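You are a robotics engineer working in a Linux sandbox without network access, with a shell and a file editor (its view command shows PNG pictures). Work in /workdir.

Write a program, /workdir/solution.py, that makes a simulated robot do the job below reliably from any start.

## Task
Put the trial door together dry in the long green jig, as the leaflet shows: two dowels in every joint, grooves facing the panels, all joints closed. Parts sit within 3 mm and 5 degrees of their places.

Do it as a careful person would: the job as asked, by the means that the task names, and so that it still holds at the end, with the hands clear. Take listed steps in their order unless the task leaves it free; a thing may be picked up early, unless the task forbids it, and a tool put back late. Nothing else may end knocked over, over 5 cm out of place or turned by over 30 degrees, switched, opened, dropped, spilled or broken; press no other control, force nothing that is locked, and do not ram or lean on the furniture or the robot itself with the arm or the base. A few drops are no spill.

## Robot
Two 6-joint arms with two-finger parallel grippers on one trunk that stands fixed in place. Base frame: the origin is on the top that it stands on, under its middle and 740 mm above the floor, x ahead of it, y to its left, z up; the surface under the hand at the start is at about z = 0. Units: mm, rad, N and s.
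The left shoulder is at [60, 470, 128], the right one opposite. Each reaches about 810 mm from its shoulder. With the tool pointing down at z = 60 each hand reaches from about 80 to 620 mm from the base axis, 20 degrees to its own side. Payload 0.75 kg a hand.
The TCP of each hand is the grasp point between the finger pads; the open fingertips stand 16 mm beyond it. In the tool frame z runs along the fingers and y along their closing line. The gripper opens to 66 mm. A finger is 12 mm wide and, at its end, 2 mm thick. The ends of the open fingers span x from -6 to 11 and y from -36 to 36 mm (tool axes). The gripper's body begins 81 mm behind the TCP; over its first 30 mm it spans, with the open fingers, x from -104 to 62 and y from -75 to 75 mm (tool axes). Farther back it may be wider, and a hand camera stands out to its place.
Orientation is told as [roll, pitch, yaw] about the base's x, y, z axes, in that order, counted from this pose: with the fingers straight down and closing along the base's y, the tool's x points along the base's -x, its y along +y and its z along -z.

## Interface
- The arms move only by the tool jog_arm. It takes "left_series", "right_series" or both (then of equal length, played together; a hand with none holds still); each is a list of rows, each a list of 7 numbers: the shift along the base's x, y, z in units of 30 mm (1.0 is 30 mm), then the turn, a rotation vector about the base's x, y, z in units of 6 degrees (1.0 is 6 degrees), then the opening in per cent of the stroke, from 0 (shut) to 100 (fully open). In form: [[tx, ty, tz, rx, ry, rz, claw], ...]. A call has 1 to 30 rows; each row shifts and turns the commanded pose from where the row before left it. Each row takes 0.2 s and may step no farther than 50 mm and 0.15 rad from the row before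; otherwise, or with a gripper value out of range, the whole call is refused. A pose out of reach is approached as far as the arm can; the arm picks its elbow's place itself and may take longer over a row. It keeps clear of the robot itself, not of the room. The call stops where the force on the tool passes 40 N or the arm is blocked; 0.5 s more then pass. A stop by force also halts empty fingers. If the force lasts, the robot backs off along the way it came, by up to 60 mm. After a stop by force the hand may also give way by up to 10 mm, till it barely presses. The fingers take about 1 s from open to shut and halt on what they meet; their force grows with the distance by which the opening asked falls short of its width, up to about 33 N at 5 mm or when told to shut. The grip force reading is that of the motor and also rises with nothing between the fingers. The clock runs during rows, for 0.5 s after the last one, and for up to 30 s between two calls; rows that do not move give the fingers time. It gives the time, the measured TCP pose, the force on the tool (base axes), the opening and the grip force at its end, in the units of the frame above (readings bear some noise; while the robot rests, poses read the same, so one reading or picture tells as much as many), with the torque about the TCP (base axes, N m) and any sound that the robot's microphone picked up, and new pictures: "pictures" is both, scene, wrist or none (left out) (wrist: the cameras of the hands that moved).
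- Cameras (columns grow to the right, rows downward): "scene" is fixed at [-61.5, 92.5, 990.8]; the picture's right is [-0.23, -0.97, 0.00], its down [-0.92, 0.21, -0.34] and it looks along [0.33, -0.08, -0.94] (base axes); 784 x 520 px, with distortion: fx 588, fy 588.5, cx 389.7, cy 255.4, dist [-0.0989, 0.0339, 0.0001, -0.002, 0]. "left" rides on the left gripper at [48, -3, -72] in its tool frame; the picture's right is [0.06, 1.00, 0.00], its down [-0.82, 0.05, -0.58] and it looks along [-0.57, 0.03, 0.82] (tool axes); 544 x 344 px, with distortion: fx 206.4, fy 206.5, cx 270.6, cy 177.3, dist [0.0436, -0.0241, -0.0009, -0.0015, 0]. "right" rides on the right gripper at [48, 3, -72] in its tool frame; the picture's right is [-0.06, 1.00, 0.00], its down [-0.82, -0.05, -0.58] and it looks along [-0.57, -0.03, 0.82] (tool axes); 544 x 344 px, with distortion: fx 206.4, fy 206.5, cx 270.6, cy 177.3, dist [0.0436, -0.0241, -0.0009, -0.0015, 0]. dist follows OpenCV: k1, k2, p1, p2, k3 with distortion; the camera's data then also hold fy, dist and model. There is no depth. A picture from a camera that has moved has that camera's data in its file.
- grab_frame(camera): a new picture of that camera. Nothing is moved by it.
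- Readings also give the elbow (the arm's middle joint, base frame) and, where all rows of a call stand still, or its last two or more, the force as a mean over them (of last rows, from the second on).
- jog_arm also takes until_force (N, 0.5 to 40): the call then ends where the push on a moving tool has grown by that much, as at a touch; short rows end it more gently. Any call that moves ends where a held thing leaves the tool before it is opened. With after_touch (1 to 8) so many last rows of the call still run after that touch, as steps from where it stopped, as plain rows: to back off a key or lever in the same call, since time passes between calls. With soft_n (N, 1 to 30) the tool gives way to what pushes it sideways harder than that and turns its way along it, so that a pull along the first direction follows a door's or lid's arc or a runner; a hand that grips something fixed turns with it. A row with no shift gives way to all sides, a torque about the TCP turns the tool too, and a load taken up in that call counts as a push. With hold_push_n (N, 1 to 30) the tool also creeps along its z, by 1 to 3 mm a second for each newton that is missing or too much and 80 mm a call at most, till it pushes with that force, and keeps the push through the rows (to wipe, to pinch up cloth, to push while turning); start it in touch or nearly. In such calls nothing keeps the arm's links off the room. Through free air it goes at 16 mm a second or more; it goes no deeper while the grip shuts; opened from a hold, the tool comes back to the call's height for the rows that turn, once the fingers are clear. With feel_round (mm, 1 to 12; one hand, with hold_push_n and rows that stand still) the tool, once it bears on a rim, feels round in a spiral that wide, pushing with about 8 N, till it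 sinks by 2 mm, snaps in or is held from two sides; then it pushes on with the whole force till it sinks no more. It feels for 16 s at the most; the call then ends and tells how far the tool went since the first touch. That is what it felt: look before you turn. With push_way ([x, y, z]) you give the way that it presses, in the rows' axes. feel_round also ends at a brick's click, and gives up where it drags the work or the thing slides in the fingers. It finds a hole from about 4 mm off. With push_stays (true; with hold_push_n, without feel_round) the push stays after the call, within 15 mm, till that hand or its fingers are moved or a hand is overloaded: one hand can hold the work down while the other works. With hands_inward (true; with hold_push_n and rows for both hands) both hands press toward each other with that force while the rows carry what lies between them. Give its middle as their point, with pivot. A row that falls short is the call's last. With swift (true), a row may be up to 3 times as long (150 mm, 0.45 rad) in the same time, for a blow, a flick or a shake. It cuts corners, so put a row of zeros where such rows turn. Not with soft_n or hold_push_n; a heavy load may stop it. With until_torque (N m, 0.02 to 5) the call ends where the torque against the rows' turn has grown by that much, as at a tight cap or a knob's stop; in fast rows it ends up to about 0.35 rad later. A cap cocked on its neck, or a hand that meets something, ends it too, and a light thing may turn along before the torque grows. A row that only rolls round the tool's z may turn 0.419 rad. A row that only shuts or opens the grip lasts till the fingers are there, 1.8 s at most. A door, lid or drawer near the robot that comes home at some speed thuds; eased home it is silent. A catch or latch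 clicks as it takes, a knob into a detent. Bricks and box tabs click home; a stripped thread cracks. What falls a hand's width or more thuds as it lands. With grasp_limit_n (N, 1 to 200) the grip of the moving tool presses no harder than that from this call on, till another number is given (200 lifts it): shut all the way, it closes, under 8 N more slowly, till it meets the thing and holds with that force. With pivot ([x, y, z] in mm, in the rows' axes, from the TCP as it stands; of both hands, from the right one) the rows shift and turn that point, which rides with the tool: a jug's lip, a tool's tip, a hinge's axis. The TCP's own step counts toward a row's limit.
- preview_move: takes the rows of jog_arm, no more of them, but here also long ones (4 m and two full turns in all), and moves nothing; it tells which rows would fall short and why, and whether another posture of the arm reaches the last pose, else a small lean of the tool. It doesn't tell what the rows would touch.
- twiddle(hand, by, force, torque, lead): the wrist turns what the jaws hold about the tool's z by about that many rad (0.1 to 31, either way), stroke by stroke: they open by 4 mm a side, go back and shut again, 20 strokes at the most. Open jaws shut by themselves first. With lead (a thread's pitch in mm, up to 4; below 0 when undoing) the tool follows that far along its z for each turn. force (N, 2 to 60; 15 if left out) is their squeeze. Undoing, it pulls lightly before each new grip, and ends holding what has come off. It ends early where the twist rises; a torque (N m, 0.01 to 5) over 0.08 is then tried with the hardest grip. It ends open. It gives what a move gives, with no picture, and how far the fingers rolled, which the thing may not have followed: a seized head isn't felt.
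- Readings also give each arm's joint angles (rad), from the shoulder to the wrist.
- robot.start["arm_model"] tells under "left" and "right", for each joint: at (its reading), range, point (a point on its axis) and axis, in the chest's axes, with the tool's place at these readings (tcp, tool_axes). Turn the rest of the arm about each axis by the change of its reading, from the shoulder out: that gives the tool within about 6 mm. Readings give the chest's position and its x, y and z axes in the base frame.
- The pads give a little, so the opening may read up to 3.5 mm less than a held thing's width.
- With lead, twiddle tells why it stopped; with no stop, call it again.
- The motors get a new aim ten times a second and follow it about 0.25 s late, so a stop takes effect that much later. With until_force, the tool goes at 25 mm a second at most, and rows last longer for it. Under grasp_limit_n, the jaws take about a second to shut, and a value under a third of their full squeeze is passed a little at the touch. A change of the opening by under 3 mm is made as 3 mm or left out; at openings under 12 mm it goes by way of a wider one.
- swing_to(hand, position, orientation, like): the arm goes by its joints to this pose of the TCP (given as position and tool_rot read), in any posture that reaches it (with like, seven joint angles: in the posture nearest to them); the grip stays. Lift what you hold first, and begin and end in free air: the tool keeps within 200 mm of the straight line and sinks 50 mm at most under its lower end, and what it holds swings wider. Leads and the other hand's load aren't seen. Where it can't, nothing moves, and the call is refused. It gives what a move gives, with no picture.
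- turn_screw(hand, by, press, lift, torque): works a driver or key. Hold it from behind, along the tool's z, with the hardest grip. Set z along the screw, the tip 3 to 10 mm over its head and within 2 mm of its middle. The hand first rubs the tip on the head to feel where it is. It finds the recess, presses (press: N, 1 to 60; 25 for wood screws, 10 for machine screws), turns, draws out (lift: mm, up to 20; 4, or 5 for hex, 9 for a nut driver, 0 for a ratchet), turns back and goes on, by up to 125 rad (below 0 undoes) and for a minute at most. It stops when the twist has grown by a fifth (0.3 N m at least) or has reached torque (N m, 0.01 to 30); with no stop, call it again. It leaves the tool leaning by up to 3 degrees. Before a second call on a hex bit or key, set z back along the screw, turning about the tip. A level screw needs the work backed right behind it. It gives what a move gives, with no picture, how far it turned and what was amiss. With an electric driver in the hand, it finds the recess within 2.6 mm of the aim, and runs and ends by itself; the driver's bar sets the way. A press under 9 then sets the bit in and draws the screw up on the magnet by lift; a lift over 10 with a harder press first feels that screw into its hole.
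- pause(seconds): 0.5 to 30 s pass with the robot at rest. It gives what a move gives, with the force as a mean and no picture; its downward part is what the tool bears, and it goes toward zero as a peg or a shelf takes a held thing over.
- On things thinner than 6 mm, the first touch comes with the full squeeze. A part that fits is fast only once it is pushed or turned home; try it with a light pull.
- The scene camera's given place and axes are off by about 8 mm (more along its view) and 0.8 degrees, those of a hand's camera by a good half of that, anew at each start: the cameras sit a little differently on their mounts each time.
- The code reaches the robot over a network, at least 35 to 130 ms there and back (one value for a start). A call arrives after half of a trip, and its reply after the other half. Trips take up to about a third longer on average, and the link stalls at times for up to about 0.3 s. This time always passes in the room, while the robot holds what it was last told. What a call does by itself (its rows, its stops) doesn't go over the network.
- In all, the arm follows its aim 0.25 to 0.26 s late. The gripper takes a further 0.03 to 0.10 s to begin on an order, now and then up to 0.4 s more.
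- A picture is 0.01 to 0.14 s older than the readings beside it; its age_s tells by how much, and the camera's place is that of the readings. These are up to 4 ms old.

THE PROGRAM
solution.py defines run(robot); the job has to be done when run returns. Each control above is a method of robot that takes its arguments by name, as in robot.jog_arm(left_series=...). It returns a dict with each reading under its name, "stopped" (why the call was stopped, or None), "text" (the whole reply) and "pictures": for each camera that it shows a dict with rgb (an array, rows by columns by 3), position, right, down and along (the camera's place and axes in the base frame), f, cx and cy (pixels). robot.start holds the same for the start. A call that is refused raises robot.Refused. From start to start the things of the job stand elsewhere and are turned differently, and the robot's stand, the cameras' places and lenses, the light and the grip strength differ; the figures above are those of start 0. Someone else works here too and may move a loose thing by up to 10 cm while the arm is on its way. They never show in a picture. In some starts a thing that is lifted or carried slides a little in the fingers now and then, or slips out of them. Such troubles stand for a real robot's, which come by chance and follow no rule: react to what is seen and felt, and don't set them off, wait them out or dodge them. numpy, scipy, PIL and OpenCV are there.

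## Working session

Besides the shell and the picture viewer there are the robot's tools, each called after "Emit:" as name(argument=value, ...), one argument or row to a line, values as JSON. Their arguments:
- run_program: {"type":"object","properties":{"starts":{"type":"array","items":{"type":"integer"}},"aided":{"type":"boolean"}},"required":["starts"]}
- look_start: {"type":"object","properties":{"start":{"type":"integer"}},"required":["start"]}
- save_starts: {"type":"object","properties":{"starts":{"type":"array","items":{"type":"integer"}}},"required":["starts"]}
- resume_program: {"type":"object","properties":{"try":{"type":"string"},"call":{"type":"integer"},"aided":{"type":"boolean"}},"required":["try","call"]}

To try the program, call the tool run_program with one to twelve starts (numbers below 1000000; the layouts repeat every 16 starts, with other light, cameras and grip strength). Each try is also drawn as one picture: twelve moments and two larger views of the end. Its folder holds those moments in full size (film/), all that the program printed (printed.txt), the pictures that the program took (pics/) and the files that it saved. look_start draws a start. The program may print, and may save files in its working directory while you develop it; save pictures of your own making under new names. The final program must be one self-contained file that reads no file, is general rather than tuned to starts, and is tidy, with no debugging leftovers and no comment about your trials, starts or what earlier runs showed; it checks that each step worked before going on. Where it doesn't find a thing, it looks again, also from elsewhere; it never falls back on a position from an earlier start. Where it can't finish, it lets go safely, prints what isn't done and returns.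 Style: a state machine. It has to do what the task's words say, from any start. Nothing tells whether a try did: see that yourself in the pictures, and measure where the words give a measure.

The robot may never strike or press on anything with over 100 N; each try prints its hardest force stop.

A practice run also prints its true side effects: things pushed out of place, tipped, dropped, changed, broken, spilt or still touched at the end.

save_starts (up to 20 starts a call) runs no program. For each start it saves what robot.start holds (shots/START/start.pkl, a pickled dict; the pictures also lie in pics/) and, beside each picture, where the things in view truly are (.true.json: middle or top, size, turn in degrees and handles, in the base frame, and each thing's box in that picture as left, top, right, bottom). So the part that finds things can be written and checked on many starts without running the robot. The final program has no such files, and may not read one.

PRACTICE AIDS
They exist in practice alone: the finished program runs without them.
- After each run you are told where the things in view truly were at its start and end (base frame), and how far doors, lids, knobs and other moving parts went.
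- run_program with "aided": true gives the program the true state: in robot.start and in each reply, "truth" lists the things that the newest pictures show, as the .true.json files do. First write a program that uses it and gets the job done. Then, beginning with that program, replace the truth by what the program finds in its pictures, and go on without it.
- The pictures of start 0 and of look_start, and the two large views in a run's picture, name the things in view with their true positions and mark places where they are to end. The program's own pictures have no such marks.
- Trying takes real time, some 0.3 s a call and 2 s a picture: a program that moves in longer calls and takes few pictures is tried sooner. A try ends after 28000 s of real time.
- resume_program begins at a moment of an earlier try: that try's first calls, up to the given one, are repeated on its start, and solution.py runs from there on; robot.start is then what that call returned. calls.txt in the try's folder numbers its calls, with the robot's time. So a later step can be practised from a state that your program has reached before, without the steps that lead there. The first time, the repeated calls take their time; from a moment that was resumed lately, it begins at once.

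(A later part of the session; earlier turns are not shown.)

```bash
cd /workdir && sed -n 260,480p src/f_job.py
```

```text
        """How far the upright that the present dowel is in leans along the door, at the dowel's top."""
        return apply(self.seat() - self.seat(self.piece.support) @ self.piece.seat, DOWEL_LONG * Z)[1]

    def assume_seated(self, tilt=0.0):
        """Takes the finished pieces to be on their seats, in a door that is tilted by so much."""
        for piece in self.done:
            place = piece.seat @ turn(tilt * (piece.shape is LOWER_RAIL) * Y)
            self.world.put(piece.body, piece.support.body, place, SEATED_PLAY[piece.shape])

    def holding(self):
        return self.part is not None and self.part.bearer == self.hand

    def pinched(self):
        return abs(self.rig.width(self.hand) - self.piece.shape.size[0] + 1) < 2.2

    def tool_for(self, place):
        return place @ inv(self.part.place.value)

    def look_at_door(self):
        """Fits the seated part and its neighbours, from both hands."""
        self.look([OTHER[self.hand], self.hand], [*self.neighbours(), self.part])
        log('  look door', round(self.part.share, 2)); save(self)

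    def look_at_load(self, slack=1.0, alone=False):
        """Fits the held part, which may have slid in the fingers."""
        if not self.pinched():
            raise Trouble("the part has left the hand")
        pictures = self.look([self.hand]) if alone else self.look([OTHER[self.hand], self.hand], self.neighbours())
        steady = self.piece.shape is DOWEL and not self.misses  # it is too light to slide by itself
        play = HELD_PLAY * (0.5 if steady else slack)
        self.part.share = track(self.world, pictures, self.part, play, self.pinch(), steady)
        log('  look load', round(self.part.share, 2)); save(self)
        if self.piece.shape is UPPER_RAIL: log('  tops', [apply(self.world.place(p.body) - self.seat(p), UPRIGHT_LONG * Z) for p in self.done if p.shape in (STILE, MUNTIN)])

    def nudge(self, goal, point, limits):
        """Moves the part unseen till it should be within limits of a pose.  Tells whether it has stuck."""
        stalls = 0
        for attempt in range(8):
            if stalls == 2 or (np.abs(self.miss(goal(), point)) < np.multiply(limits, 1 + 0.06 * attempt)).all():
                break
            before = self.world.place(self.part)
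            self.rig.nudge(self.hand, self.tool_for(goal()), self.in_tool(point), limits)
            stalls = stalls + 1 if norm(self.miss(before, point) / limits) < 0.15 else 0
            log('   nudge', fd(self.miss(goal(), point)))
        return stalls == 2

    def settle(self, goal, point, leeway):
        """Moves the part till it is seen near a pose, which is reckoned anew after each look."""
        _, long, high = self.piece.shape.size
        limits = np.r_[leeway, np.minimum((min(3 / long, 2.5 / high), 2.5 / high, 1.1 / long), 0.025)]
        for attempt in range(5):
            stuck = self.nudge(goal, point, limits)
            self.look_at_load()
            log('  align', fd(self.miss(goal(), point)))
            if (np.abs(self.miss(goal(), point)) < limits * (1.2 + 0.15 * attempt)).all():
                return
            if stuck and attempt:
                break
        if norm(self.miss(goal(), point)[:2]) > 2.5:
            raise Trouble("the part cannot be brought into line")

    def close_on(self, place):
        """Grips the part, taking it to be at this place."""
        rig, world, hand = self.rig, self.world, self.hand
        rig.bring(hand, place @ self.piece.grip, FINGERTIP, (0.8, 0.8, 1))
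        rig.jaws(hand, 0.0)
        log('  width', rig.width(hand), rig.reply[hand + '_gripper_force'])
        if not self.pinched():
            raise Trouble("the fingers did not close on the part")
        held, pinch = inv(world.tool(hand)) @ world.place(self.part), self.pinch()
        held = turn(np.cross(held[:3, 0], Y * np.sign(held[1, 0])), apply(held, pinch)) @ held
        held[1, 3] -= apply(held, pinch)[1]
        doubt = 0.9 if self.piece.shape is DOWEL else 0.4
        world.put(self.part, hand, held, (0.3, doubt, doubt, 0.01, 0.01, 0.008), pinch)

    def grip_top(self):
        """Closes the fingers on the seated part's top, where it would be if the part stood plumb."""
        self.attend()
        top, place = self.piece.shape.size[2] * Z, self.plumb()
        axes, lean = self.overhead(self.hand)[:3, :3], self.miss(place, top)[0]
        self.piece.grip = inv(place) @ pose(apply(place, top - 12 * Z), axes) @ pose(-FINGERTIP)
        self.rig.jaws(self.hand, min(self.piece.shape.size[0] + 20 + 2 * abs(lean), 66))
        self.rig.go(self.hand, raised(place @ self.piece.grip, 20), step=10)
        self.close_on(place)

    def choose_grip(self, hand, sources):
        """One of the part's poses, and a pose of the tool in its axes that suits it there and at its seat."""
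        shape = self.piece.shape
        heights = 9 * (shape in UPRIGHTS), SLIDE_HEIGHT.get(shape, 0)
        places = self.hover(APPROACH), *(self.ajar(0, height, 0) for height in heights)
        space = Space(self.rig, hand, 1.0, [self.part], [HOME[OTHER[hand]]], shape.size[0] + 16)
        facing = HALF_TURN if self.seat()[0, 0] < 0 else np.eye(4)
        depths = GRIP_DEPTHS.get(shape, (28, 24, 20, 16, 12))
        offsets = [y for y in (0, 5, -5, 9, 15, 30, 40, 46) if abs(y) < max(shape.size[1] / 2 - 11, 1)]
        best, least = (None, None), np.inf
        for depth, offset, tilt in product(depths, offsets, range(0, 63, 3)):
            cost = tilt + abs(offset) - depth
            grip = facing @ grip_at(hand, offset, shape.size[2] - depth, tilt)
            if cost >= least or (shape.distance(apply(grip, HAND_BALLS[:, :3])) < HAND_BALLS[:, 3] + 3).any():
                continue
            bend = min(inverse(hand, place @ grip)[2] for place in places) / DEG
            cost += 4 * max((50 if self.piece.sideways else 46) - bend, 0)
            later = min(space.room(place @ grip, 7) for place in places)
            for source in sources:
                room = min(later, *(space.room(raised(source @ grip, up), 4) for up in (0, 25, 50)))
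                if room > -1 and cost + 7 * max(5 - room, 0) < least:
                    best, least = (source, grip), cost + 7 * max(5 - room, 0)
                    log('  grip', hand, depth, offset, tilt, round(room, 1), round(inverse(hand, places[0] @ grip)[2] / DEG))
        return best

    # -- states

    def survey(self):
        """Finds the jig and the rack, and learns the arms' errors while the hands look round."""
        rig, world = self.rig, self.world
        for hand in SIDE:
            if world.tool(hand)[2, 3] < 280:
                rig.play({hand: [raised(rig.arms[hand].aim, up) for up in (20, 40, 60)]})
            rig.swing(hand, inverse(hand, HOME[hand]))
        world.restore(self.blank)
        pictures = [rig.picture(camera) for camera in ("scene", *SIDE)]
        for shape, doubt in ((JIG, 5), (RACK, 30)):
            spread = (10, doubt, 3, 0.003, 0.003, 0.05)
            if not find_standing(world, pictures[:self.visits["survey"]], [shape], 1, spread):
                raise Trouble("the jig or the dowel rack is not seen")
            height = world.place(world.bodies[0])[2, 3]  # the jig stands on the bench, so this is the camera's error
            for unknown in (world.scene, world.bodies[0].place):
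                unknown.value = raised(unknown.value, -height)
        self.jig, self.rack = fixed = list(world.bodies)
        for body in fixed:
            if world.place(body)[0, 0] < 0:
                world.turn_about(body)
        place, rack, self.rack.shape = *map(world.place, fixed), FULL_RACK
        world.put(self.rack, self.jig, inv(place) @ raised(rack, -rack[2, 3]), (2, 10, 2, 0.003, 0.003, 0.01))
        world.put(self.jig, None, place, (18, 18, 2, 0.003, 0.003, 0.02))
        for outlooks in zip(*map(self.outlooks, SIDE)):
            rig.follow({hand: rig.line(hand, [outlook]) for hand, outlook in zip(SIDE, outlooks)})
            pictures += [rig.picture(hand) for hand in SIDE]
        for views in (pictures[3::2], pictures[4::2]):
            world.see_fingers(views[0])
            score = calibrate(world, [world.mask(view) for view in views], fixed)
            log('calibrated', round(score, 2))
            if score < 0.55:
                raise Trouble("a hand's camera does not find the jig")
        eye = world.scene.value[:3, 3]
        sights = [unit(T[:3, 3] - eye) for T in (place, world.place(self.jig))]
        world.scene.value = turn(np.cross(*sights), eye) @ world.scene.value
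        world.fade(world.scene, 0.0, np.diag(np.square([8, 8, 14, 0.012, 0.012, 0.012])))
        self.pictures = [world.mask(picture) for picture in pictures if picture.told[2, 3] > 300]

        def shift_rack(count):  # the row of dowels also fits a place or two along
            self.rack.place.value = self.rack.place.value @ pose(count * RACK_PITCH * Y)
            return agreement(world, self.pictures[1:], self.rack, need=np.inf)

        score = note('rack', world.best_of(shift_rack, range(-8, 9)))
        if score < 0.65 - 0.03 * self.visits["survey"]:
            raise Trouble("the dowel rack is not where it seemed to be")
        note('scene', calibrate(world, pictures[:1], fixed))
        rig.take(rig.reply)
        return "take_stock"

    def take_stock(self):
        """Finds the parts, and tells the rails apart by their bores and the uprights by their grooves."""
        rig, world, pictures = self.rig, self.world, self.pictures
        rails = find_standing(world, pictures, [UPPER_RAIL, LOWER_RAIL], 2)
        uprights = find_standing(world, pictures, [ANY_UPRIGHT], 3)
        panels = find_standing(world, pictures, [PANEL], 2)
        if len(rails + uprights + panels) < 7:
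            raise Trouble("not all parts are seen")
        floor = RAIL_HIGH - GROOVE_DEEP
        bores = [min(shade(world, pictures, rail, [(0, y + d, floor) for d in HOLES], 8 * Y) for y in JOINTS)
                 for rail in rails]
        rails[int(np.argmin(bores))].shape = LOWER_RAIL
        rig.take(rig.reply)
        top = np.mean([apply(world.place(body), UPRIGHT_LONG * Z) for body in uprights], 0)
        for place, heading, tilt in (((0, -45, 50), 60, 0), ((0, 10, 50), -90, 25)):
            rig.travel("left", pose(top + place, pointing(heading, tilt)))
            pictures.append(rig.picture("left"))
            world.observe(pictures[-1], self.jig)
        world.bodies = [body for body in world.bodies if body not in uprights]
        uprights = find_standing(world, pictures, [ANY_UPRIGHT], 3)
        if len(uprights) < 3:
            raise Trouble("not all uprights are seen")
        ends = np.array([[shade(world, pictures, body, [(0, y, UPRIGHT_LONG - z) for z in range(10, 100, 10)], 4.5 * X)
                          for y in (WIDE / 2, -WIDE / 2)] for body in uprights])
        log('bores', np.round(bores, 2), 'ends', np.round(ends, 2).tolist())
        for body, (ahead, behind) in zip(uprights, ends):
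            body.shape = MUNTIN if max(ahead, behind) == ends.max(1).min() else STILE
            if behind < ahead:
                world.turn_about(body)
        rig.take(rig.reply)
        log('jig', fmt(world.place(self.jig)), [world.errors[h][0].value / DEG for h in SIDE])
        log('\n'.join('%s %s' % (b.shape.size, fmt(inv(world.place(self.jig)) @ world.place(b))) for b in world.bodies[1:]))
        self.rack.shape, self.pictures = RACK, []
        for y, *_ in FULL_RACK.pegs:
            world.add(DOWEL, pose((0, y, RACK_FLOOR)), RACKED_PLAY, self.rack)
        jig = Piece("jig", JIG, None, None, np.eye(4))
        jig.body = self.jig
        self.visits, self.todo = Counter(), leaflet(jig, world.place(self.jig)[1, 3])
        return "choose"

    def choose(self):
        """Picks the next piece, a part for it, and the way to grip that part."""
        world = self.world
        if not self.todo:
            return "retire"
        self.piece = piece = self.todo[0]
        self.part, self.hand = piece.body, piece.hand
        if piece.body:
            return "revisit"
        spare = [b for b in world.bodies if b.shape is piece.shape and b.bearer in (None, self.rack)]
        if not spare:
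            return "search"
        column = 1 if piece.shape is STILE else 3  # a stile is chosen by its groove's way, the rest by their side
        self.part = max(spare, key=lambda body: world.place(body)[1, column] * self.seat()[1, column])
        self.source = source = world.place(self.part)
        sources = [source] + [source @ HALF_TURN] * (piece.shape is not STILE)
        for hand in (piece.hand, OTHER[piece.hand]):
            source, piece.grip = self.choose_grip(hand, sources)
            if source is not None:
                if source is not sources[0]:
```

```bash
cd /workdir && sed -n 480,692p src/f_job.py
```

```text
                if source is not sources[0]:
                    world.turn_about(self.part)
                self.source, self.hand, piece.hand = source, hand, hand
                return "reach"
        raise Trouble("there is no way to grip the part")

    def reach(self):
        """Brings the open hand over the part and looks at it from close by."""
        rig, world, hand, part, grip = self.rig, self.world, self.hand, self.part, self.piece.grip
        self.make_way(hand, [raised(world.place(part) @ grip, up) for up in (0, 60)] + [self.hover(APPROACH) @ grip])
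        rig.arms[hand].opening = part.shape.size[0] + 16
        rig.travel(hand, raised(world.place(part) @ grip, 45))
        play = {DOWEL: (0.01, 0.01, 0.01, 1e-4, 1e-4, 0), PANEL: (0.5, 0.3, 0.3, 0.001, 0.004, 0.004)}
        share = track(world, self.look([hand]), part, play.get(part.shape, (0.3, 0.3, 0.05, 3e-4, 0.001, 0.002)))
        log('  look part', round(share, 2)); save(self)
        if share < 0.55 - 0.12 * self.visits["search"] and part.shape is not DOWEL:
            raise Trouble("the part is not where it was")
        return "grasp"

    def grasp(self):
        self.source = self.world.place(self.part)
        self.close_on(self.source)
        return "hoist"

    def hoist(self):
        """Lifts the part straight out of its holder, and clear of the leaflet."""
        rig, hand = self.rig, self.hand
        start, space = self.world.tool(hand), Space(rig, hand)
        for up in range(55, 200, 15):
            if space.gaps(raised(start, up))[:len(FIXTURES)].min() > 10 or space.room(raised(start, up + 15)) < -100:
                break
        rig.go(hand, raised(start, 36), step=6)
        self.hoisted[hand] = raised(start, up)
        rig.go(hand, self.hoisted[hand])
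        self.look_at_load(2, alone=True)
        log('  held', up, fd(difference(self.piece.grip @ self.part.place.value, np.eye(4))))
        return "carry"

    def carry(self):
        """Takes the part to the door, and the other hand to where it can watch."""
        poses = [self.tool_for(self.hover(APPROACH)), self.tool_for(self.seat()), *self.covering()[1:]]
        self.make_way(self.hand, poses)
        self.rig.travel(self.hand, poses[0])
        self.rig.relax(self.hand)
        sight = -140 * SIDE[self.hand] * Y if self.piece.shape is UPPER_RAIL else self.lip() / 2
        self.watch(OTHER[self.hand], apply(self.hover(0), sight), poses)
        self.look_at_load(2)
        if self.piece.shape is UPPER_RAIL:  # its place along the door shows well only from the front
            self.watch(OTHER[self.hand], apply(self.hover(0), sight), poses, FRONT_VIEWS)
            self.look_at_load()
        log('  held', fd(difference(self.piece.grip @ self.part.place.value, np.eye(4))))
        if self.piece.shape is FALLEN_RAIL:
            return "offer"
        return "slide" if self.piece.sideways else "poise"

    def slide(self):
        """Slides the part's foot onto its neighbour, swaying till groove and panel meet."""
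        self.settle(lambda: self.hover(5), self.lip(), (0.9, 1.5, 1.5))
        self.shove(self.hover(-9), 0.25, 1.6 + self.visits["slide"])
        return "zip" if self.piece.shape is PANEL or self.aside() > 0.8 else "poise"

    def zip(self):
        """Works the part's foot on into the groove, and lets its top follow."""
        rig, hand, shape = self.rig, self.hand, self.piece.shape
        for attempt in range(3):
            foot, top = np.maximum(self.aside() - (5, 2), (-4.5, -1))
            goal = self.ajar(foot, SLIDE_HEIGHT[shape], (top - foot) / 150)
            self.shove(goal, 0.5, 0.8 + attempt + self.visits["zip"])
            if self.aside() < 0.8:
                break
        if self.aside() > ENGAGED:
            raise Trouble("the panel does not find the groove")
        if shape is PANEL:
            rig.sweep(hand, rig.line(hand, [self.tool_for(self.ajar(0, GROOVE_DEEP + 5, 0))], step=1.5), self.in_tool())
        return "poise"

    def shove(self, goal, step, sway):
        """Moves the part slowly to a pose while its foot sways through the door, and looks how far it has got."""
        path = self.rig.line(self.hand, [self.tool_for(goal)], step)
        self.rig.sweep(self.hand, path, self.in_tool(self.lip()), (min(sway, 5.5), 0), pace=0.5)
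        log('  slid blind', fd(self.miss(self.seat(), self.lip())), self.rig.force(self.hand))
        self.look_at_load(3)
        log('  slid', fd(self.miss(self.seat(), self.lip())), 'aside', round(self.aside(), 1), round(self.aside(150), 1))

    def poise(self):
        """Aims the part at its seat."""
        self.settle(self.poised, 0 * Z, LEEWAYS[self.piece.shape])
        return "lower"

    def lower(self):
        """Lowers the part onto the door, and bears on it and rocks it there to make it enter."""
        rig, hand, piece = self.rig, self.hand, self.piece
        rig.sweep(hand, rig.sink(hand, self.in_tool(), self.height() - piece.entry + 3), self.in_tool())
        log('  lower', fd(self.miss(self.seat())), rig.force(hand))
        self.misses.append(self.miss(self.mouth())[[0, 1, 5]] * (1, 1, piece.shape.size[1] / 2))
        for sway, force in (((), 6), ((1.2, 1.2, DEG * (piece.shape is UPPER_RAIL)), 4.5)):
            rig.sweep(hand, rig.sink(hand, self.in_tool(), 0.5), self.in_tool(), sway, force)
            log('  lower', sway, fd(self.miss(self.seat())), rig.force(hand))
            if self.height() < piece.entry - (0.7 if piece.shape is PANEL else 1.8):
                return "push"
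        tight = piece.dowel_in(LOWER_RAIL) or (piece.shape in UPRIGHTS and self.visits["lower"] > 2)
        if piece.shape is PANEL or (tight and self.height() < piece.entry - 0.7):
            return "push"
        raise Trouble("the part does not enter")

    def push(self):
        """Pushes the part on till it sits or its dowels bite, and sees that it has not just slid in the fingers."""
        rig, hand, shape = self.rig, self.hand, self.piece.shape
        if shape is DOWEL:
            rig.sweep(hand, rig.sink(hand, FINGERTIP, 0.5), FINGERTIP, (), 8)
            rig.relax(hand)
            return "release"
        hold = Hold(rig, hand, FINGERTIP, self.tool_for(self.ajar(-(shape is PANEL), 0, 0)))
        for _ in range(7 if shape is LOWER_RAIL else 3):
            before = self.height()
            rig.drive({hand: hold.stroke((0, 1.5), 6 if shape is PANEL else 8)})
            log('  pushed', fd(self.miss(self.seat())), hold.off(), rig.force(hand))
            if self.height() > before - 1 and norm(hold.off()[:2]) < 1.5:
                break
        rig.relax(hand)
        self.look_at_load(3)
        log('  seen', fd(self.miss(self.seat())))
        if not -3 < self.height() < self.piece.entry - 1.3 or min(self.aside(), self.aside(150)) > ENGAGED:
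            raise Trouble("the part does not enter")
        if shape in UPRIGHTS:
            goal = raised(self.seat(), self.height())
            self.nudge(lambda: goal, self.pinch(), (1, 1, 3, 0.05, 0.05, 0.05))
        return "release"

    def release(self):
        rig, hand, piece = self.rig, self.hand, self.piece
        self.lodge(self.height())
        rig.jaws(hand, piece.shape.size[0] + 14)
        way = Z + 0.6 * SIDE[hand] * Y * (piece.shape is not DOWEL)
        rig.go(hand, pose(way * (piece.shape.size[2] + 18 - self.pinch()[2])) @ self.world.tool(hand), step=10)
        return "press" if piece.shape is DOWEL else "check"

    def press(self):
        """Presses the part home: with the palms where the door would rock away, else with the fingertips."""
        if self.piece.shape is UPPER_RAIL:
            touches = self.straddle()
        else:
            self.attend()
            touches = [self.cover() if self.piece.dowel_in(*UPRIGHTS) else self.touch()]
        peek(self)
        try:
            self.bear_on(touches)
        finally:
            self.lift_off(touches)
        self.lodge(0)
        return "check"

    def lodge(self, height):
        """Takes the part to stand in the door at about this height over its seat."""
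        piece = self.piece
        spread = SEATED_PLAY[piece.shape] + np.array([0, 0, 2, 0.005, 0.003, 0]) * (piece.shape is not DOWEL)
        self.world.put(self.part, piece.support.body, raised(piece.seat, max(height, 0)), spread)
        piece.body = self.part

    def overhead(self, hand):
        """The steepest pose in which a hand has its fingertips just over the seated part."""
        return steepest(hand, apply(raised(self.seat(), self.height() + 4), self.piece.shape.size[2] * Z))

    def astride(self, hand, away=0.0):
        """The pose in which a hand's palm lies on an end of the top rail, or is so far away from that end."""
        side, axes = SIDE[hand], self.seat()[:3, :3]
        top = apply(self.world.place(self.part), (0, (RAIL_LONG / 2 + away) * side, RAIL_HIGH + away / 8))
        return pose(top, axes @ pointing(-90 * side, 3 + away / 3)) @ pose(-PALM)

    def covering(self):
        """For a dowel in an upright: a rib of the palm, and the hand's pose when that has pressed the dowel home."""
        piece, side = self.piece, SIDE[self.hand]
        if not piece.dowel_in(*UPRIGHTS):
            return ()
        upright = self.seat(piece.support)
        top = upright @ piece.seat @ pose(DOWEL_LONG * Z, pointing(-90 * side))
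        within_reach = inverse(self.hand, raised(top @ pose(-PALM_RIBS[0]), piece.entry))[2] > 42 * DEG
        rib = PALM_RIBS[0 if within_reach and (top - upright)[1, 3] * side > 0 else 1]
        rib = rib + X * (0, 0, 1.5, -1.5)[self.visits["press"] % 4]
        return rib, top @ pose(-rib)

    def attend(self):
        """Brings the hand that reaches it most steeply over the seated part, and has the other watch."""
        rig, shape = self.rig, self.piece.shape
        goals = {hand: self.overhead(hand) for hand in ([self.hand] if shape is DOWEL else SIDE)}
        self.hand = hand = min(goals, key=lambda hand: np.arccos(-goals[hand][2, 2]) + 10 * DEG * (hand != self.hand))
        if span(self.world.tool(hand), goals[hand]) > 45:
            poses = [raised(goals[hand], 20), raised(goals[hand], -25), *self.covering()[1:]]
            self.make_way(hand, poses)
            rig.arms[hand].opening = shape.size[0] + 20
            rig.travel(hand, poses[0])
            self.watch(OTHER[hand], apply(self.plumb(), shape.size[2] / 2 * Z), poses)
            self.look_at_door()

    def touch(self):
        """Sets the fingertips on the part; they stand apart on an upright, which would rock away."""
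        rig, world, hand, piece = self.rig, self.world, self.hand, self.piece
        dowel, spot, axes = piece.shape is DOWEL, piece.shape.size[2] * Z, self.overhead(hand)[:3, :3]
        top = apply(raised(self.seat(), self.height()) if dowel else world.place(self.part), spot)
        opening, edge = (0.0, 3.5) if dowel else (7.0, 5.0)
        tip = FINGERTIP + X * min(-30 * axes[2, 0], edge)
        rig.jaws(hand, opening)
        way = rig.effects(hand, tip)[:3, 1]
        rig.bring(hand, pose(top + 4 * way / way[2], axes) @ pose(-tip), tip, (0.6, 0.8 if dowel else 1.5, 1.5))
        rig.follow({hand: rig.sink(hand, tip, (apply(world.tool(hand), tip) - top)[2])})
        log('  touch', hand, round(tip[0], 1), rig.width(hand), apply(world.tool(hand), tip) - top)
        return Touch(rig, hand, tip, apply(self.seat(), spot)[2], self.miss(self.seat(), spot)[:2] * (not dowel))

    def cover(self):
        """Brings the palm over a dowel in an upright.  The fingers flank the upright, which keeps it plumb."""
        rig, hand, way_out = self.rig, self.hand, self.world.tool(self.hand)
        over = pose((0, self.splay(), self.piece.entry))
        rig.jaws(hand, 56.0)
```

```bash
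cd /workdir && cat src/c_vision.py
```

```text
# ------------------------------------------------------------------------------------ vision

ALL_ROUND = unit(np.mgrid[-1:2, -1:2, -1:2].reshape(3, -1).T)


def tone(rgb):
    """Brightness and two colour contrasts, as logarithms: light and colour cast only shift them."""
    mix = np.float32([[0.2, 1.5, 0], [0.2, -1.5, 1.5], [0.2, 0, -1.5]])
    return np.log(np.asarray(rgb, np.float32) + 12) @ mix


def sample(image, spots):
    """The image's values at a two-dimensional array of pixel places."""
    return cv2.remap(image, spots.astype(np.float32), None, cv2.INTER_LINEAR, borderMode=cv2.BORDER_REPLICATE)


def rise(change, steps):
    """The part of changes in tone that goes the expected way; where none is expected, any way counts."""
    return np.where(steps.any(-1), (change * steps).sum(-1), norm(change, axis=-1))


class Picture:
    """A camera's picture, with the arms' postures and openings at that time."""

    def __init__(self, camera, data, reply):
        self.rgb, self.hand = np.ascontiguousarray(data["rgb"]), camera if camera in SIDE else None
        self.q = {hand: read_posture(reply, hand) for hand in SIDE}
        self.opening = {hand: reply[hand + "_grip_width"] for hand in SIDE}
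        self.focal = np.array([data["f"], data.get("fy", data["f"])])
        self.centre = np.array([data["cx"], data["cy"]])
        self.dist = np.array(data.get("dist", np.zeros(5)), float)
        axes = np.array([data["right"], data["down"], data["along"]]).T
        self.told = pose(data["position"], Rotation.from_matrix(axes).as_matrix())
        self.sharp = cv2.GaussianBlur(self.rgb.astype(np.float32), (0, 0), 0.6)
        self.tones = {blur: tone(cv2.GaussianBlur(self.sharp, (0, 0), blur)) for blur in (1, 2)}
        self.free = None

    def cover(self, image, hulls):
        """Fills in the outlines of convex sets of points that are given in the camera's axes."""
        for hull in hulls:
            points = hull[hull[:, 2] > 10]
            if len(points):
                cv2.fillConvexPoly(image, cv2.convexHull(np.int32(np.round(self.pixels(points)))), 1)
        return image

    def shows(self, spots):
        u, v = np.moveaxis(np.round(spots).astype(int), -1, 0)
        return self.free[np.clip(v, 0, self.free.shape[0] - 1), np.clip(u, 0, self.free.shape[1] - 1)]

    def pixels(self, points):
        """Where points that are given in the camera's axes appear."""
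        x, y = np.moveaxis(points[..., :2] / np.maximum(points[..., 2:], 1e-3), -1, 0)
        k1, k2, p1, p2, k3 = self.dist
        r2 = np.minimum(x * x + y * y, 2.9)
        scale = 1 + r2 * (k1 + r2 * (k2 + r2 * k3)) + 2 * np.clip(p1 * y + p2 * x, -0.05, 0.05)
        return np.stack([x * scale + p2 * r2, y * scale + p1 * r2], -1) * self.focal + self.centre

    def rays(self, spots):
        matrix = np.diag([*self.focal, 1.0])
        matrix[:2, 2] = self.centre
        flat = cv2.undistortPointsIter(spots.reshape(-1, 1, 2), matrix, self.dist, None, None, (3, 25, 1e-3))
        return np.c_[flat[:, 0], np.ones(len(flat))]

    def contrast(self, spots, normals, steps, blur):
        """How well edges at these places (one row for each guess) show the expected steps in tone."""
        reach = normals * (blur + 0.5)
        change = sample(self.tones[blur], spots + reach) - sample(self.tones[blur], spots - reach)
        return np.where(self.shows(spots), np.tanh(rise(change, steps) / 0.25), 0.15).mean(-1)

    def find_edges(self, spots, normals, steps, reach):
        """For each spot: how far along its normal the expected edge lies, and whether there is one."""
        offsets = np.arange(-np.ceil(reach) - 1.5, np.ceil(reach) + 1.6, 0.5)
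        line = spots[:, None] + normals[:, None] * offsets[:, None]
        along = normals[:, None, ::-1] * (1, -1)
        profile = sum(sample(self.sharp, line + along * k) for k in (-0.8, 0, 0.8)) / 3
        tones = tone(profile)
        step = rise(tones[:, 5:-1] - tones[:, 1:-5], steps[:, None])
        slope = norm(profile[:, 3:-1] - profile[:, 1:-3], axis=2)
        before, here, after = slope[:, :-2], slope[:, 1:-1], slope[:, 2:]
        peak = (here >= before) & (here > after) & (here > 5) & (step > 0.04)
        score = peak * np.minimum(step, 0.25) * np.exp(-0.5 * (offsets[3:-3] / reach) ** 2)
        best = np.arange(len(spots)), score.argmax(1)
        fine = (before - after)[best] / np.minimum((before - 2 * here + after)[best], -1e-6)
        return offsets[3:-3][best[1]] + 0.25 * np.clip(fine, -1, 1), score[best] > 0


class Unknown:
    """Six numbers of the filter's state: a pose, corrected in its own axes, or six joint errors."""

    def __init__(self, value, first):
        self.value, self.rows = value, slice(first, first + 6)

    def corrected(self, change):
        d = change[self.rows]
        return self.value + d if self.value.ndim == 1 else self.value @ pose(d[:3], rot(d[3:]))


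class Body:
    """A thing of the job.  Its place is given in the axes of its bearer: a hand, a body or None for the bench."""

    def __init__(self, shape, place, bearer):
        self.shape, self.place, self.bearer = shape, place, bearer
        self.veiled = 0.0  # a holder may hide it up to this height
        self.share = 1.0  # of its outline, as it was last found in the door


class World:
    """What is known of the things, of the arms' errors and of the cameras' mounts."""

    OFFSET = np.array([1.2, 1.2, 1.2, 3, 3, 3]) * DEG
    DRIFT = np.array([0.06, 0.06, 0.06, 0.1, 0.1, 0.1]) * DEG
    JITTER = np.array([0.035, 0.035, 0.04, 0.06, 0.06, 0.06]) * DEG

    def __init__(self, scene, mounts, postures):
        self.unknowns, self.cov, self.bodies = [], np.zeros((0, 0)), []
        self.random = np.random.default_rng(0)
        self.q = dict(postures)
        self.scene = self.unknown(scene, np.zeros(6))
        self.mount = {h: self.unknown(mounts[h], [4, 4, 6] + [0.3 * DEG] * 3) for h in SIDE}
        self.errors = {h: [self.unknown(np.zeros(6), spread) for spread in (self.OFFSET, self.DRIFT, self.JITTER)]
                       for h in SIDE}

    def unknown(self, value, spread):
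        self.unknowns.append(Unknown(value, len(self.cov)))
        self.cov = np.pad(self.cov, (0, 6))
        self.cov[-6:, -6:] = np.diag(np.square(spread))
        return self.unknowns[-1]

    def add(self, shape, place, spread, bearer=None):
        self.bodies.append(Body(shape, self.unknown(place, spread), bearer))
        return self.bodies[-1]

    def state(self):
        return {u: u.value for u in self.unknowns}, self.cov.copy(), dict(self.q), list(self.bodies)

    def restore(self, state):
        values, cov, q, bodies = state
        self.unknowns, self.cov, self.q, self.bodies = list(values), cov.copy(), dict(q), list(bodies)
        for unknown, value in values.items():
            unknown.value = value

    def best_of(self, fit, options):
        """Tries a fit with each option, keeps the outcome of the one that scores best and tells that score."""
        before, outcomes = self.state(), []
        for option in options:
            outcomes.append((fit(option), self.state()))
            self.restore(before)
        score, state = max(outcomes, key=lambda outcome: outcome[0])
        self.restore(state)
        return score

    def fade(self, unknown, keep, added):
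        self.cov[unknown.rows] *= np.reshape(keep, (-1, 1))
        self.cov[:, unknown.rows] *= keep
        self.cov[unknown.rows, unknown.rows] += added

    def moved(self, hand, q):
        """Takes a new posture of an arm; its small errors change with the way it has gone."""
        if np.array_equal(q, self.q[hand]):
            return
        _, drift, jitter = self.errors[hand]
        change = np.abs(q - self.q[hand])
        for error, spread, keep in ((drift, self.DRIFT, np.exp(-norm(change) / 0.5 - change / 0.05)),
                                    (jitter, self.JITTER, np.exp(-change / 0.001))):
            error.value = error.value * keep
            self.fade(error, keep, np.diag(spread**2 * (1 - keep**2)))
        self.q[hand] = q

    def loosen(self, body, spread, about=(0, 0, 0), keep=1.0):
        """Allows that a body has shifted and turned, in its own axes, about a point of it."""
        A = adjoint(pose(about))
        self.fade(body.place, keep, A @ np.diag(np.square(spread)) @ A.T)

    def put(self, body, bearer, place, spread, about=(0, 0, 0)):
        """Hands a body over to a new bearer, in whose axes the place is given."""
        body.bearer, body.place.value, body.veiled = bearer, place, 0.0
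        self.loosen(body, spread, about, keep=0.0)

    def turn_about(self, body):
        """Gives a body the axes of its twin that is turned half round."""
        body.place.value = body.place.value @ HALF_TURN
        self.fade(body.place, np.array([-1.0, -1, 1, -1, -1, 1]), 0.0)

    def joint_error(self, hand):
        return sum(error.value for error in self.errors[hand])

    def tool(self, hand):
        return forward(hand, self.q[hand] + self.joint_error(hand))[0]

    def place(self, body):
        """The pose of a body or of any other bearer in the base frame."""
        if isinstance(body, Body):
            return self.place(body.bearer) @ body.place.value
        return self.tool(body) if body else np.eye(4)

    def chain(self, bearer, unknown):
        """A pose in the base frame, and its twist for a change of each number of the state."""
        T, A = np.eye(4), np.zeros((6, len(self.cov)))
        if isinstance(bearer, Body):
            T, A = self.chain(bearer.bearer, bearer.place)
        elif bearer:
            T, axes = forward(bearer, self.q[bearer] + self.joint_error(bearer))
            for error in self.errors[bearer]:
                A[:, error.rows] = axes
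        T = T @ unknown.value
        A[:, unknown.rows] = adjoint(T)
        return T, A

    def camera(self, picture):
        for hand in SIDE:
            self.moved(hand, picture.q[hand])
        return self.chain(picture.hand, self.mount.get(picture.hand, self.scene))

    def mask(self, picture):
        """Marks the pixels that the robot does not cover."""
        robot, view = np.zeros(picture.rgb.shape[:2], np.uint8), inv(self.camera(picture)[0])
        for hand, opening in picture.opening.items():
            if hand != picture.hand:
                balls = arm_balls(hand, self.q[hand] + self.joint_error(hand), opening)[:, None]
                picture.cover(robot, apply(view, balls[..., :3]) + balls[..., 3:] * ALL_ROUND)
                continue
            for sign in (1, -1):
                line = picture.pixels(apply(inv(self.mount[hand].value), finger_outline(sign, opening)))
                base, low = line[0] - (0, 6), line[-1] + 3 * (line[-1] - line[-2])
                outline = [base + (sign * 600, 0), base, *line, low, low + (sign * 600, 0)]
                cv2.fillPoly(robot, [np.int32(np.round(outline))], 1)
        robot[[0, -1]] = robot[:, [0, -1]] = 1
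        picture.free = cv2.dilate(robot, cv2.getStructuringElement(cv2.MORPH_ELLIPSE, (7, 7))) == 0
        return picture

    def view(self, picture, body):
        """A body's pose in the camera's axes, and its twist in its own axes for each number of the state."""
        (camera, by_camera), (place, by_place) = self.camera(picture), self.chain(body.bearer, body.place)
        return inv(camera) @ place, adjoint(inv(place)) @ (by_place - by_camera)

    def cast(self, eye, rays):
        """Depth, paint and unsigned normal of what the rays hit."""
        depth = np.where(rays[:, 2] < -1e-3, (eye[2] + 5) / np.maximum(-rays[:, 2], 1e-3), 1e6)
        x, y, _ = (eye + rays * depth[:, None]).T
        paint = np.where((x > 0) & (x < 490) & (np.abs(y) < 480), BENCH, BACKDROP)
        normal = np.tile(Z, (len(rays), 1))
        for body in self.bodies:
            T = self.place(body)
            far, colour, face = body.shape.cast(apply(inv(T), eye), rays @ T[:3, :3])
            hit = far < depth
            depth[hit], paint[hit] = far[hit], colour[hit]
            normal[hit] = 0.3 if body.shape is DOWEL else np.abs(T[:3, face[hit]].T)
        return depth, paint, normal

    def outline(self, picture, body):
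        """The points on a body's edges that should show well, with their normals and steps in tone.

        The step is zero where it cannot be foreseen: at a dowel, before the backdrop, between two upright faces.
        """
        camera, view = self.camera(picture)[0], self.view(picture, body)[0]
        points, ways = body.shape.edges(inv(view)[:3, 3])
        seen = apply(view, points)
        spots = picture.pixels(seen)
        along = picture.pixels(apply(view, points + 0.2 * ways)) - spots
        normals = unit(along)[:, ::-1] * (1, -1)
        rows = np.flatnonzero((seen[:, 2] > 20) & (norm(seen[:, :2], axis=1) < 1.5 * seen[:, 2])
                              & picture.shows(spots))
        rows = rows[self.cast(camera[:3, 3], seen[rows] @ camera[:3, :3].T)[0] > 1 - 0.3 / seen[rows, 2]]
        cells = np.c_[np.round(spots[rows] / (1.5 if body.shape is DOWEL else 2.5)), np.round(ways[rows])]
        rows = rows[np.unique(cells, axis=0, return_index=True)[1]]
        if not len(rows):
            return points[rows], normals[rows], np.zeros((0, 3))
        beside = spots[rows] + normals[rows] * np.array([-2.2, -0.3, 0.3, 2.2])[:, None, None]
        _, paint, facing = self.cast(camera[:3, 3], picture.rays(beside) @ camera[:3, :3].T)
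        looks = np.c_[tone(COLOURS[paint] * (0.55 + 0.45 * facing[:, 2:])), 0.15 * facing[:, :2]]
        paint, changes = paint.reshape(4, -1), np.diff(looks.reshape(4, -1, 5), axis=0)
        before, size, after = norm(changes, axis=2)
        good = (size > 0.12) & (np.maximum(before, after) < 0.6 * size) & (paint != VAGUE).all(0)
        good &= apply(camera, seen[rows])[:, 2] > body.veiled + 3
        steps = changes[1, :, :3]
        foreseen = (norm(steps, axis=1) > 0.12) & ~np.isin(paint[1:3], (BACKDROP, BEECH)).any(0)
        foreseen &= (paint[1:3] != SAGE).all(0) | (paint[1:3] == BENCH).any(0)
        return points[rows[good]], normals[rows[good]], (unit(steps) * foreseen[:, None])[good]

    @staticmethod
    def flow(picture, view, points):
        """Where a body's points appear, and how that changes with a twist of the body."""
        spots = picture.pixels(apply(view, points))
        moved = np.stack([points + 0.01 * e for e in np.eye(3)] + [points + np.cross(1e-4 * e, points)
                                                                   for e in np.eye(3)])
        change = (picture.pixels(apply(view, moved)) - spots) / np.repeat([0.01, 1e-4], 3)[:, None, None]
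        return spots, np.moveaxis(change, 0, -1)

    def search(self, picture, spots, flow, normals, steps, cov):
        """The twist, among those that the filter allows, that lays the outline best on the picture."""
        rows = self.random.permutation(len(spots))[:400]
        spots, flow, normals, steps = spots[rows], flow[rows], normals[rows], steps[rows]
        root = np.linalg.cholesky(cov + 1e-14 * np.eye(6))
        flow = np.float32(flow @ root).reshape(-1, 6).T
        guesses = self.random.normal(size=(2500, 6)) * self.random.uniform(0.2, 1.5, (2500, 1))
        for blur in (2, 2, 2, 1, 1, 1):
            moved = np.float32(spots) + (np.float32(guesses) @ flow).reshape(len(guesses), -1, 2)
            score = picture.contrast(moved, np.float32(normals), steps, blur) - 0.004 * (guesses**2).sum(1)
            best = guesses[np.argsort(-score)[:20]]
            scatter = self.random.normal(size=(300, 20)) @ (best - best.mean(0)) / 8
            guesses = np.vstack([best, best[self.random.integers(0, 6, 300)] + scatter])
        return root @ best[0]

    def refine(self, picture, view, outline, cov, shift, reach):
        """Improves a twist by the edges within reach.  Also tells what they teach, and the share of them that fit."""
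        points, normals, steps = outline
        spots, flow = self.flow(picture, view @ pose(shift[:3], rot(shift[3:])), points)
        offset, found = picture.find_edges(spots, normals, steps, reach)
        J = np.einsum("ni,nik->nk", normals, flow)
        target = offset + J @ shift
        for _ in range(6):
            weight = found / (1 + ((target - J @ shift) / (0.3 * reach)) ** 2) / 0.8**2
            information = J.T @ (J * weight[:, None])
            shift = np.linalg.solve(information + inv(cov), J.T @ (weight * target))
        return shift, information, np.mean(found & (np.abs(target - J @ shift) < 0.8))

    def narrow(self, gain, cov, information):
        self.cov -= gain @ np.linalg.solve(np.eye(6) + information @ cov, information) @ gain.T
        self.cov = (self.cov + self.cov.T) / 2

    def observe(self, picture, body, need=0.5):
        """Fits a body to a picture.  Tells the share of its outline that was found, and the outline's size.

        The filter takes the fit only if that share is as large as needed.
        """
        view, A = self.view(picture, body)
        start = [Unknown(u.value, u.rows.start) for u in self.unknowns]
        gain, shift = self.cov @ A.T, np.zeros(6)
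        cov = A @ gain
        points, normals, steps = self.outline(picture, body)
        if len(points) < 8:
            return 0.0, 0
        slack = adjoint(pose(points.mean(0))) * np.repeat([0.1, 0.001], 3)
        cov += slack @ slack.T
        spots, flow = self.flow(picture, view, points)
        doubt = np.sqrt(np.percentile(np.einsum("nik,kl,nil->n", flow, cov, flow), 80))

        def settle(twist):
            change = gain @ np.linalg.solve(cov, twist)
            for unknown, was in zip(self.unknowns, start):
                unknown.value = was.corrected(change)

        if doubt > 1.3:
            shift = self.search(picture, spots, flow, normals, steps, cov)
        for reach in (3, 2, 1.5):
            if doubt > 1.3 and reach != 2:
                settle(shift)
                points, normals, steps = self.outline(picture, body)
                if len(points) < 8:
                    settle(0 * shift)
                    return 0.0, 0
            shift, information, share = self.refine(picture, view, (points, normals, steps), cov, shift, reach)
        settle(shift * (share >= need))
        if share >= need:
            self.narrow(gain, cov, information)
        return share, len(points)

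    def see_fingers(self, picture):
        """Finds how a camera sits on its hand from the outline of the open fingers."""
        mount, points, ways = self.mount[picture.hand], [], []
        for sign in (1, -1):
            back, ridge, front, rear, low = finger_outline(sign, picture.opening[picture.hand])
            for a, b in (((back + ridge) / 2, ridge), (front, rear), (rear, (rear + low) / 2)):
                points += [a + k * (b - a) for k in np.linspace(0.15, 0.85, 12)]
                ways += [sign * unit(b - a)] * 12
        points, view, A = np.array(points), inv(mount.value), -adjoint(mount.value)
        gain = self.cov[:, mount.rows] @ A.T
        cov = A @ gain[mount.rows] + np.diag(np.repeat([0.1, 0.002], 3) ** 2)
        spots, flow = self.flow(picture, view, points)
        normals = unit(picture.pixels(apply(view, points + ways)) - spots)[:, ::-1] * (-1, 1)
        steps = np.tile(np.float32([1, 0, 0]), (len(points), 1))
        picture.free = np.ones(picture.rgb.shape[:2], bool)
        shift = self.search(picture, spots, flow, normals, steps, cov)
        for reach in (3, 2, 1.5):
            shift, information, share = self.refine(picture, view, (points, normals, steps), cov, shift, reach)
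        if share >= 0.6:
            change = gain @ np.linalg.solve(cov, shift)
            for unknown in self.unknowns:
                unknown.value = unknown.corrected(change)
            self.narrow(gain, cov, information)
```

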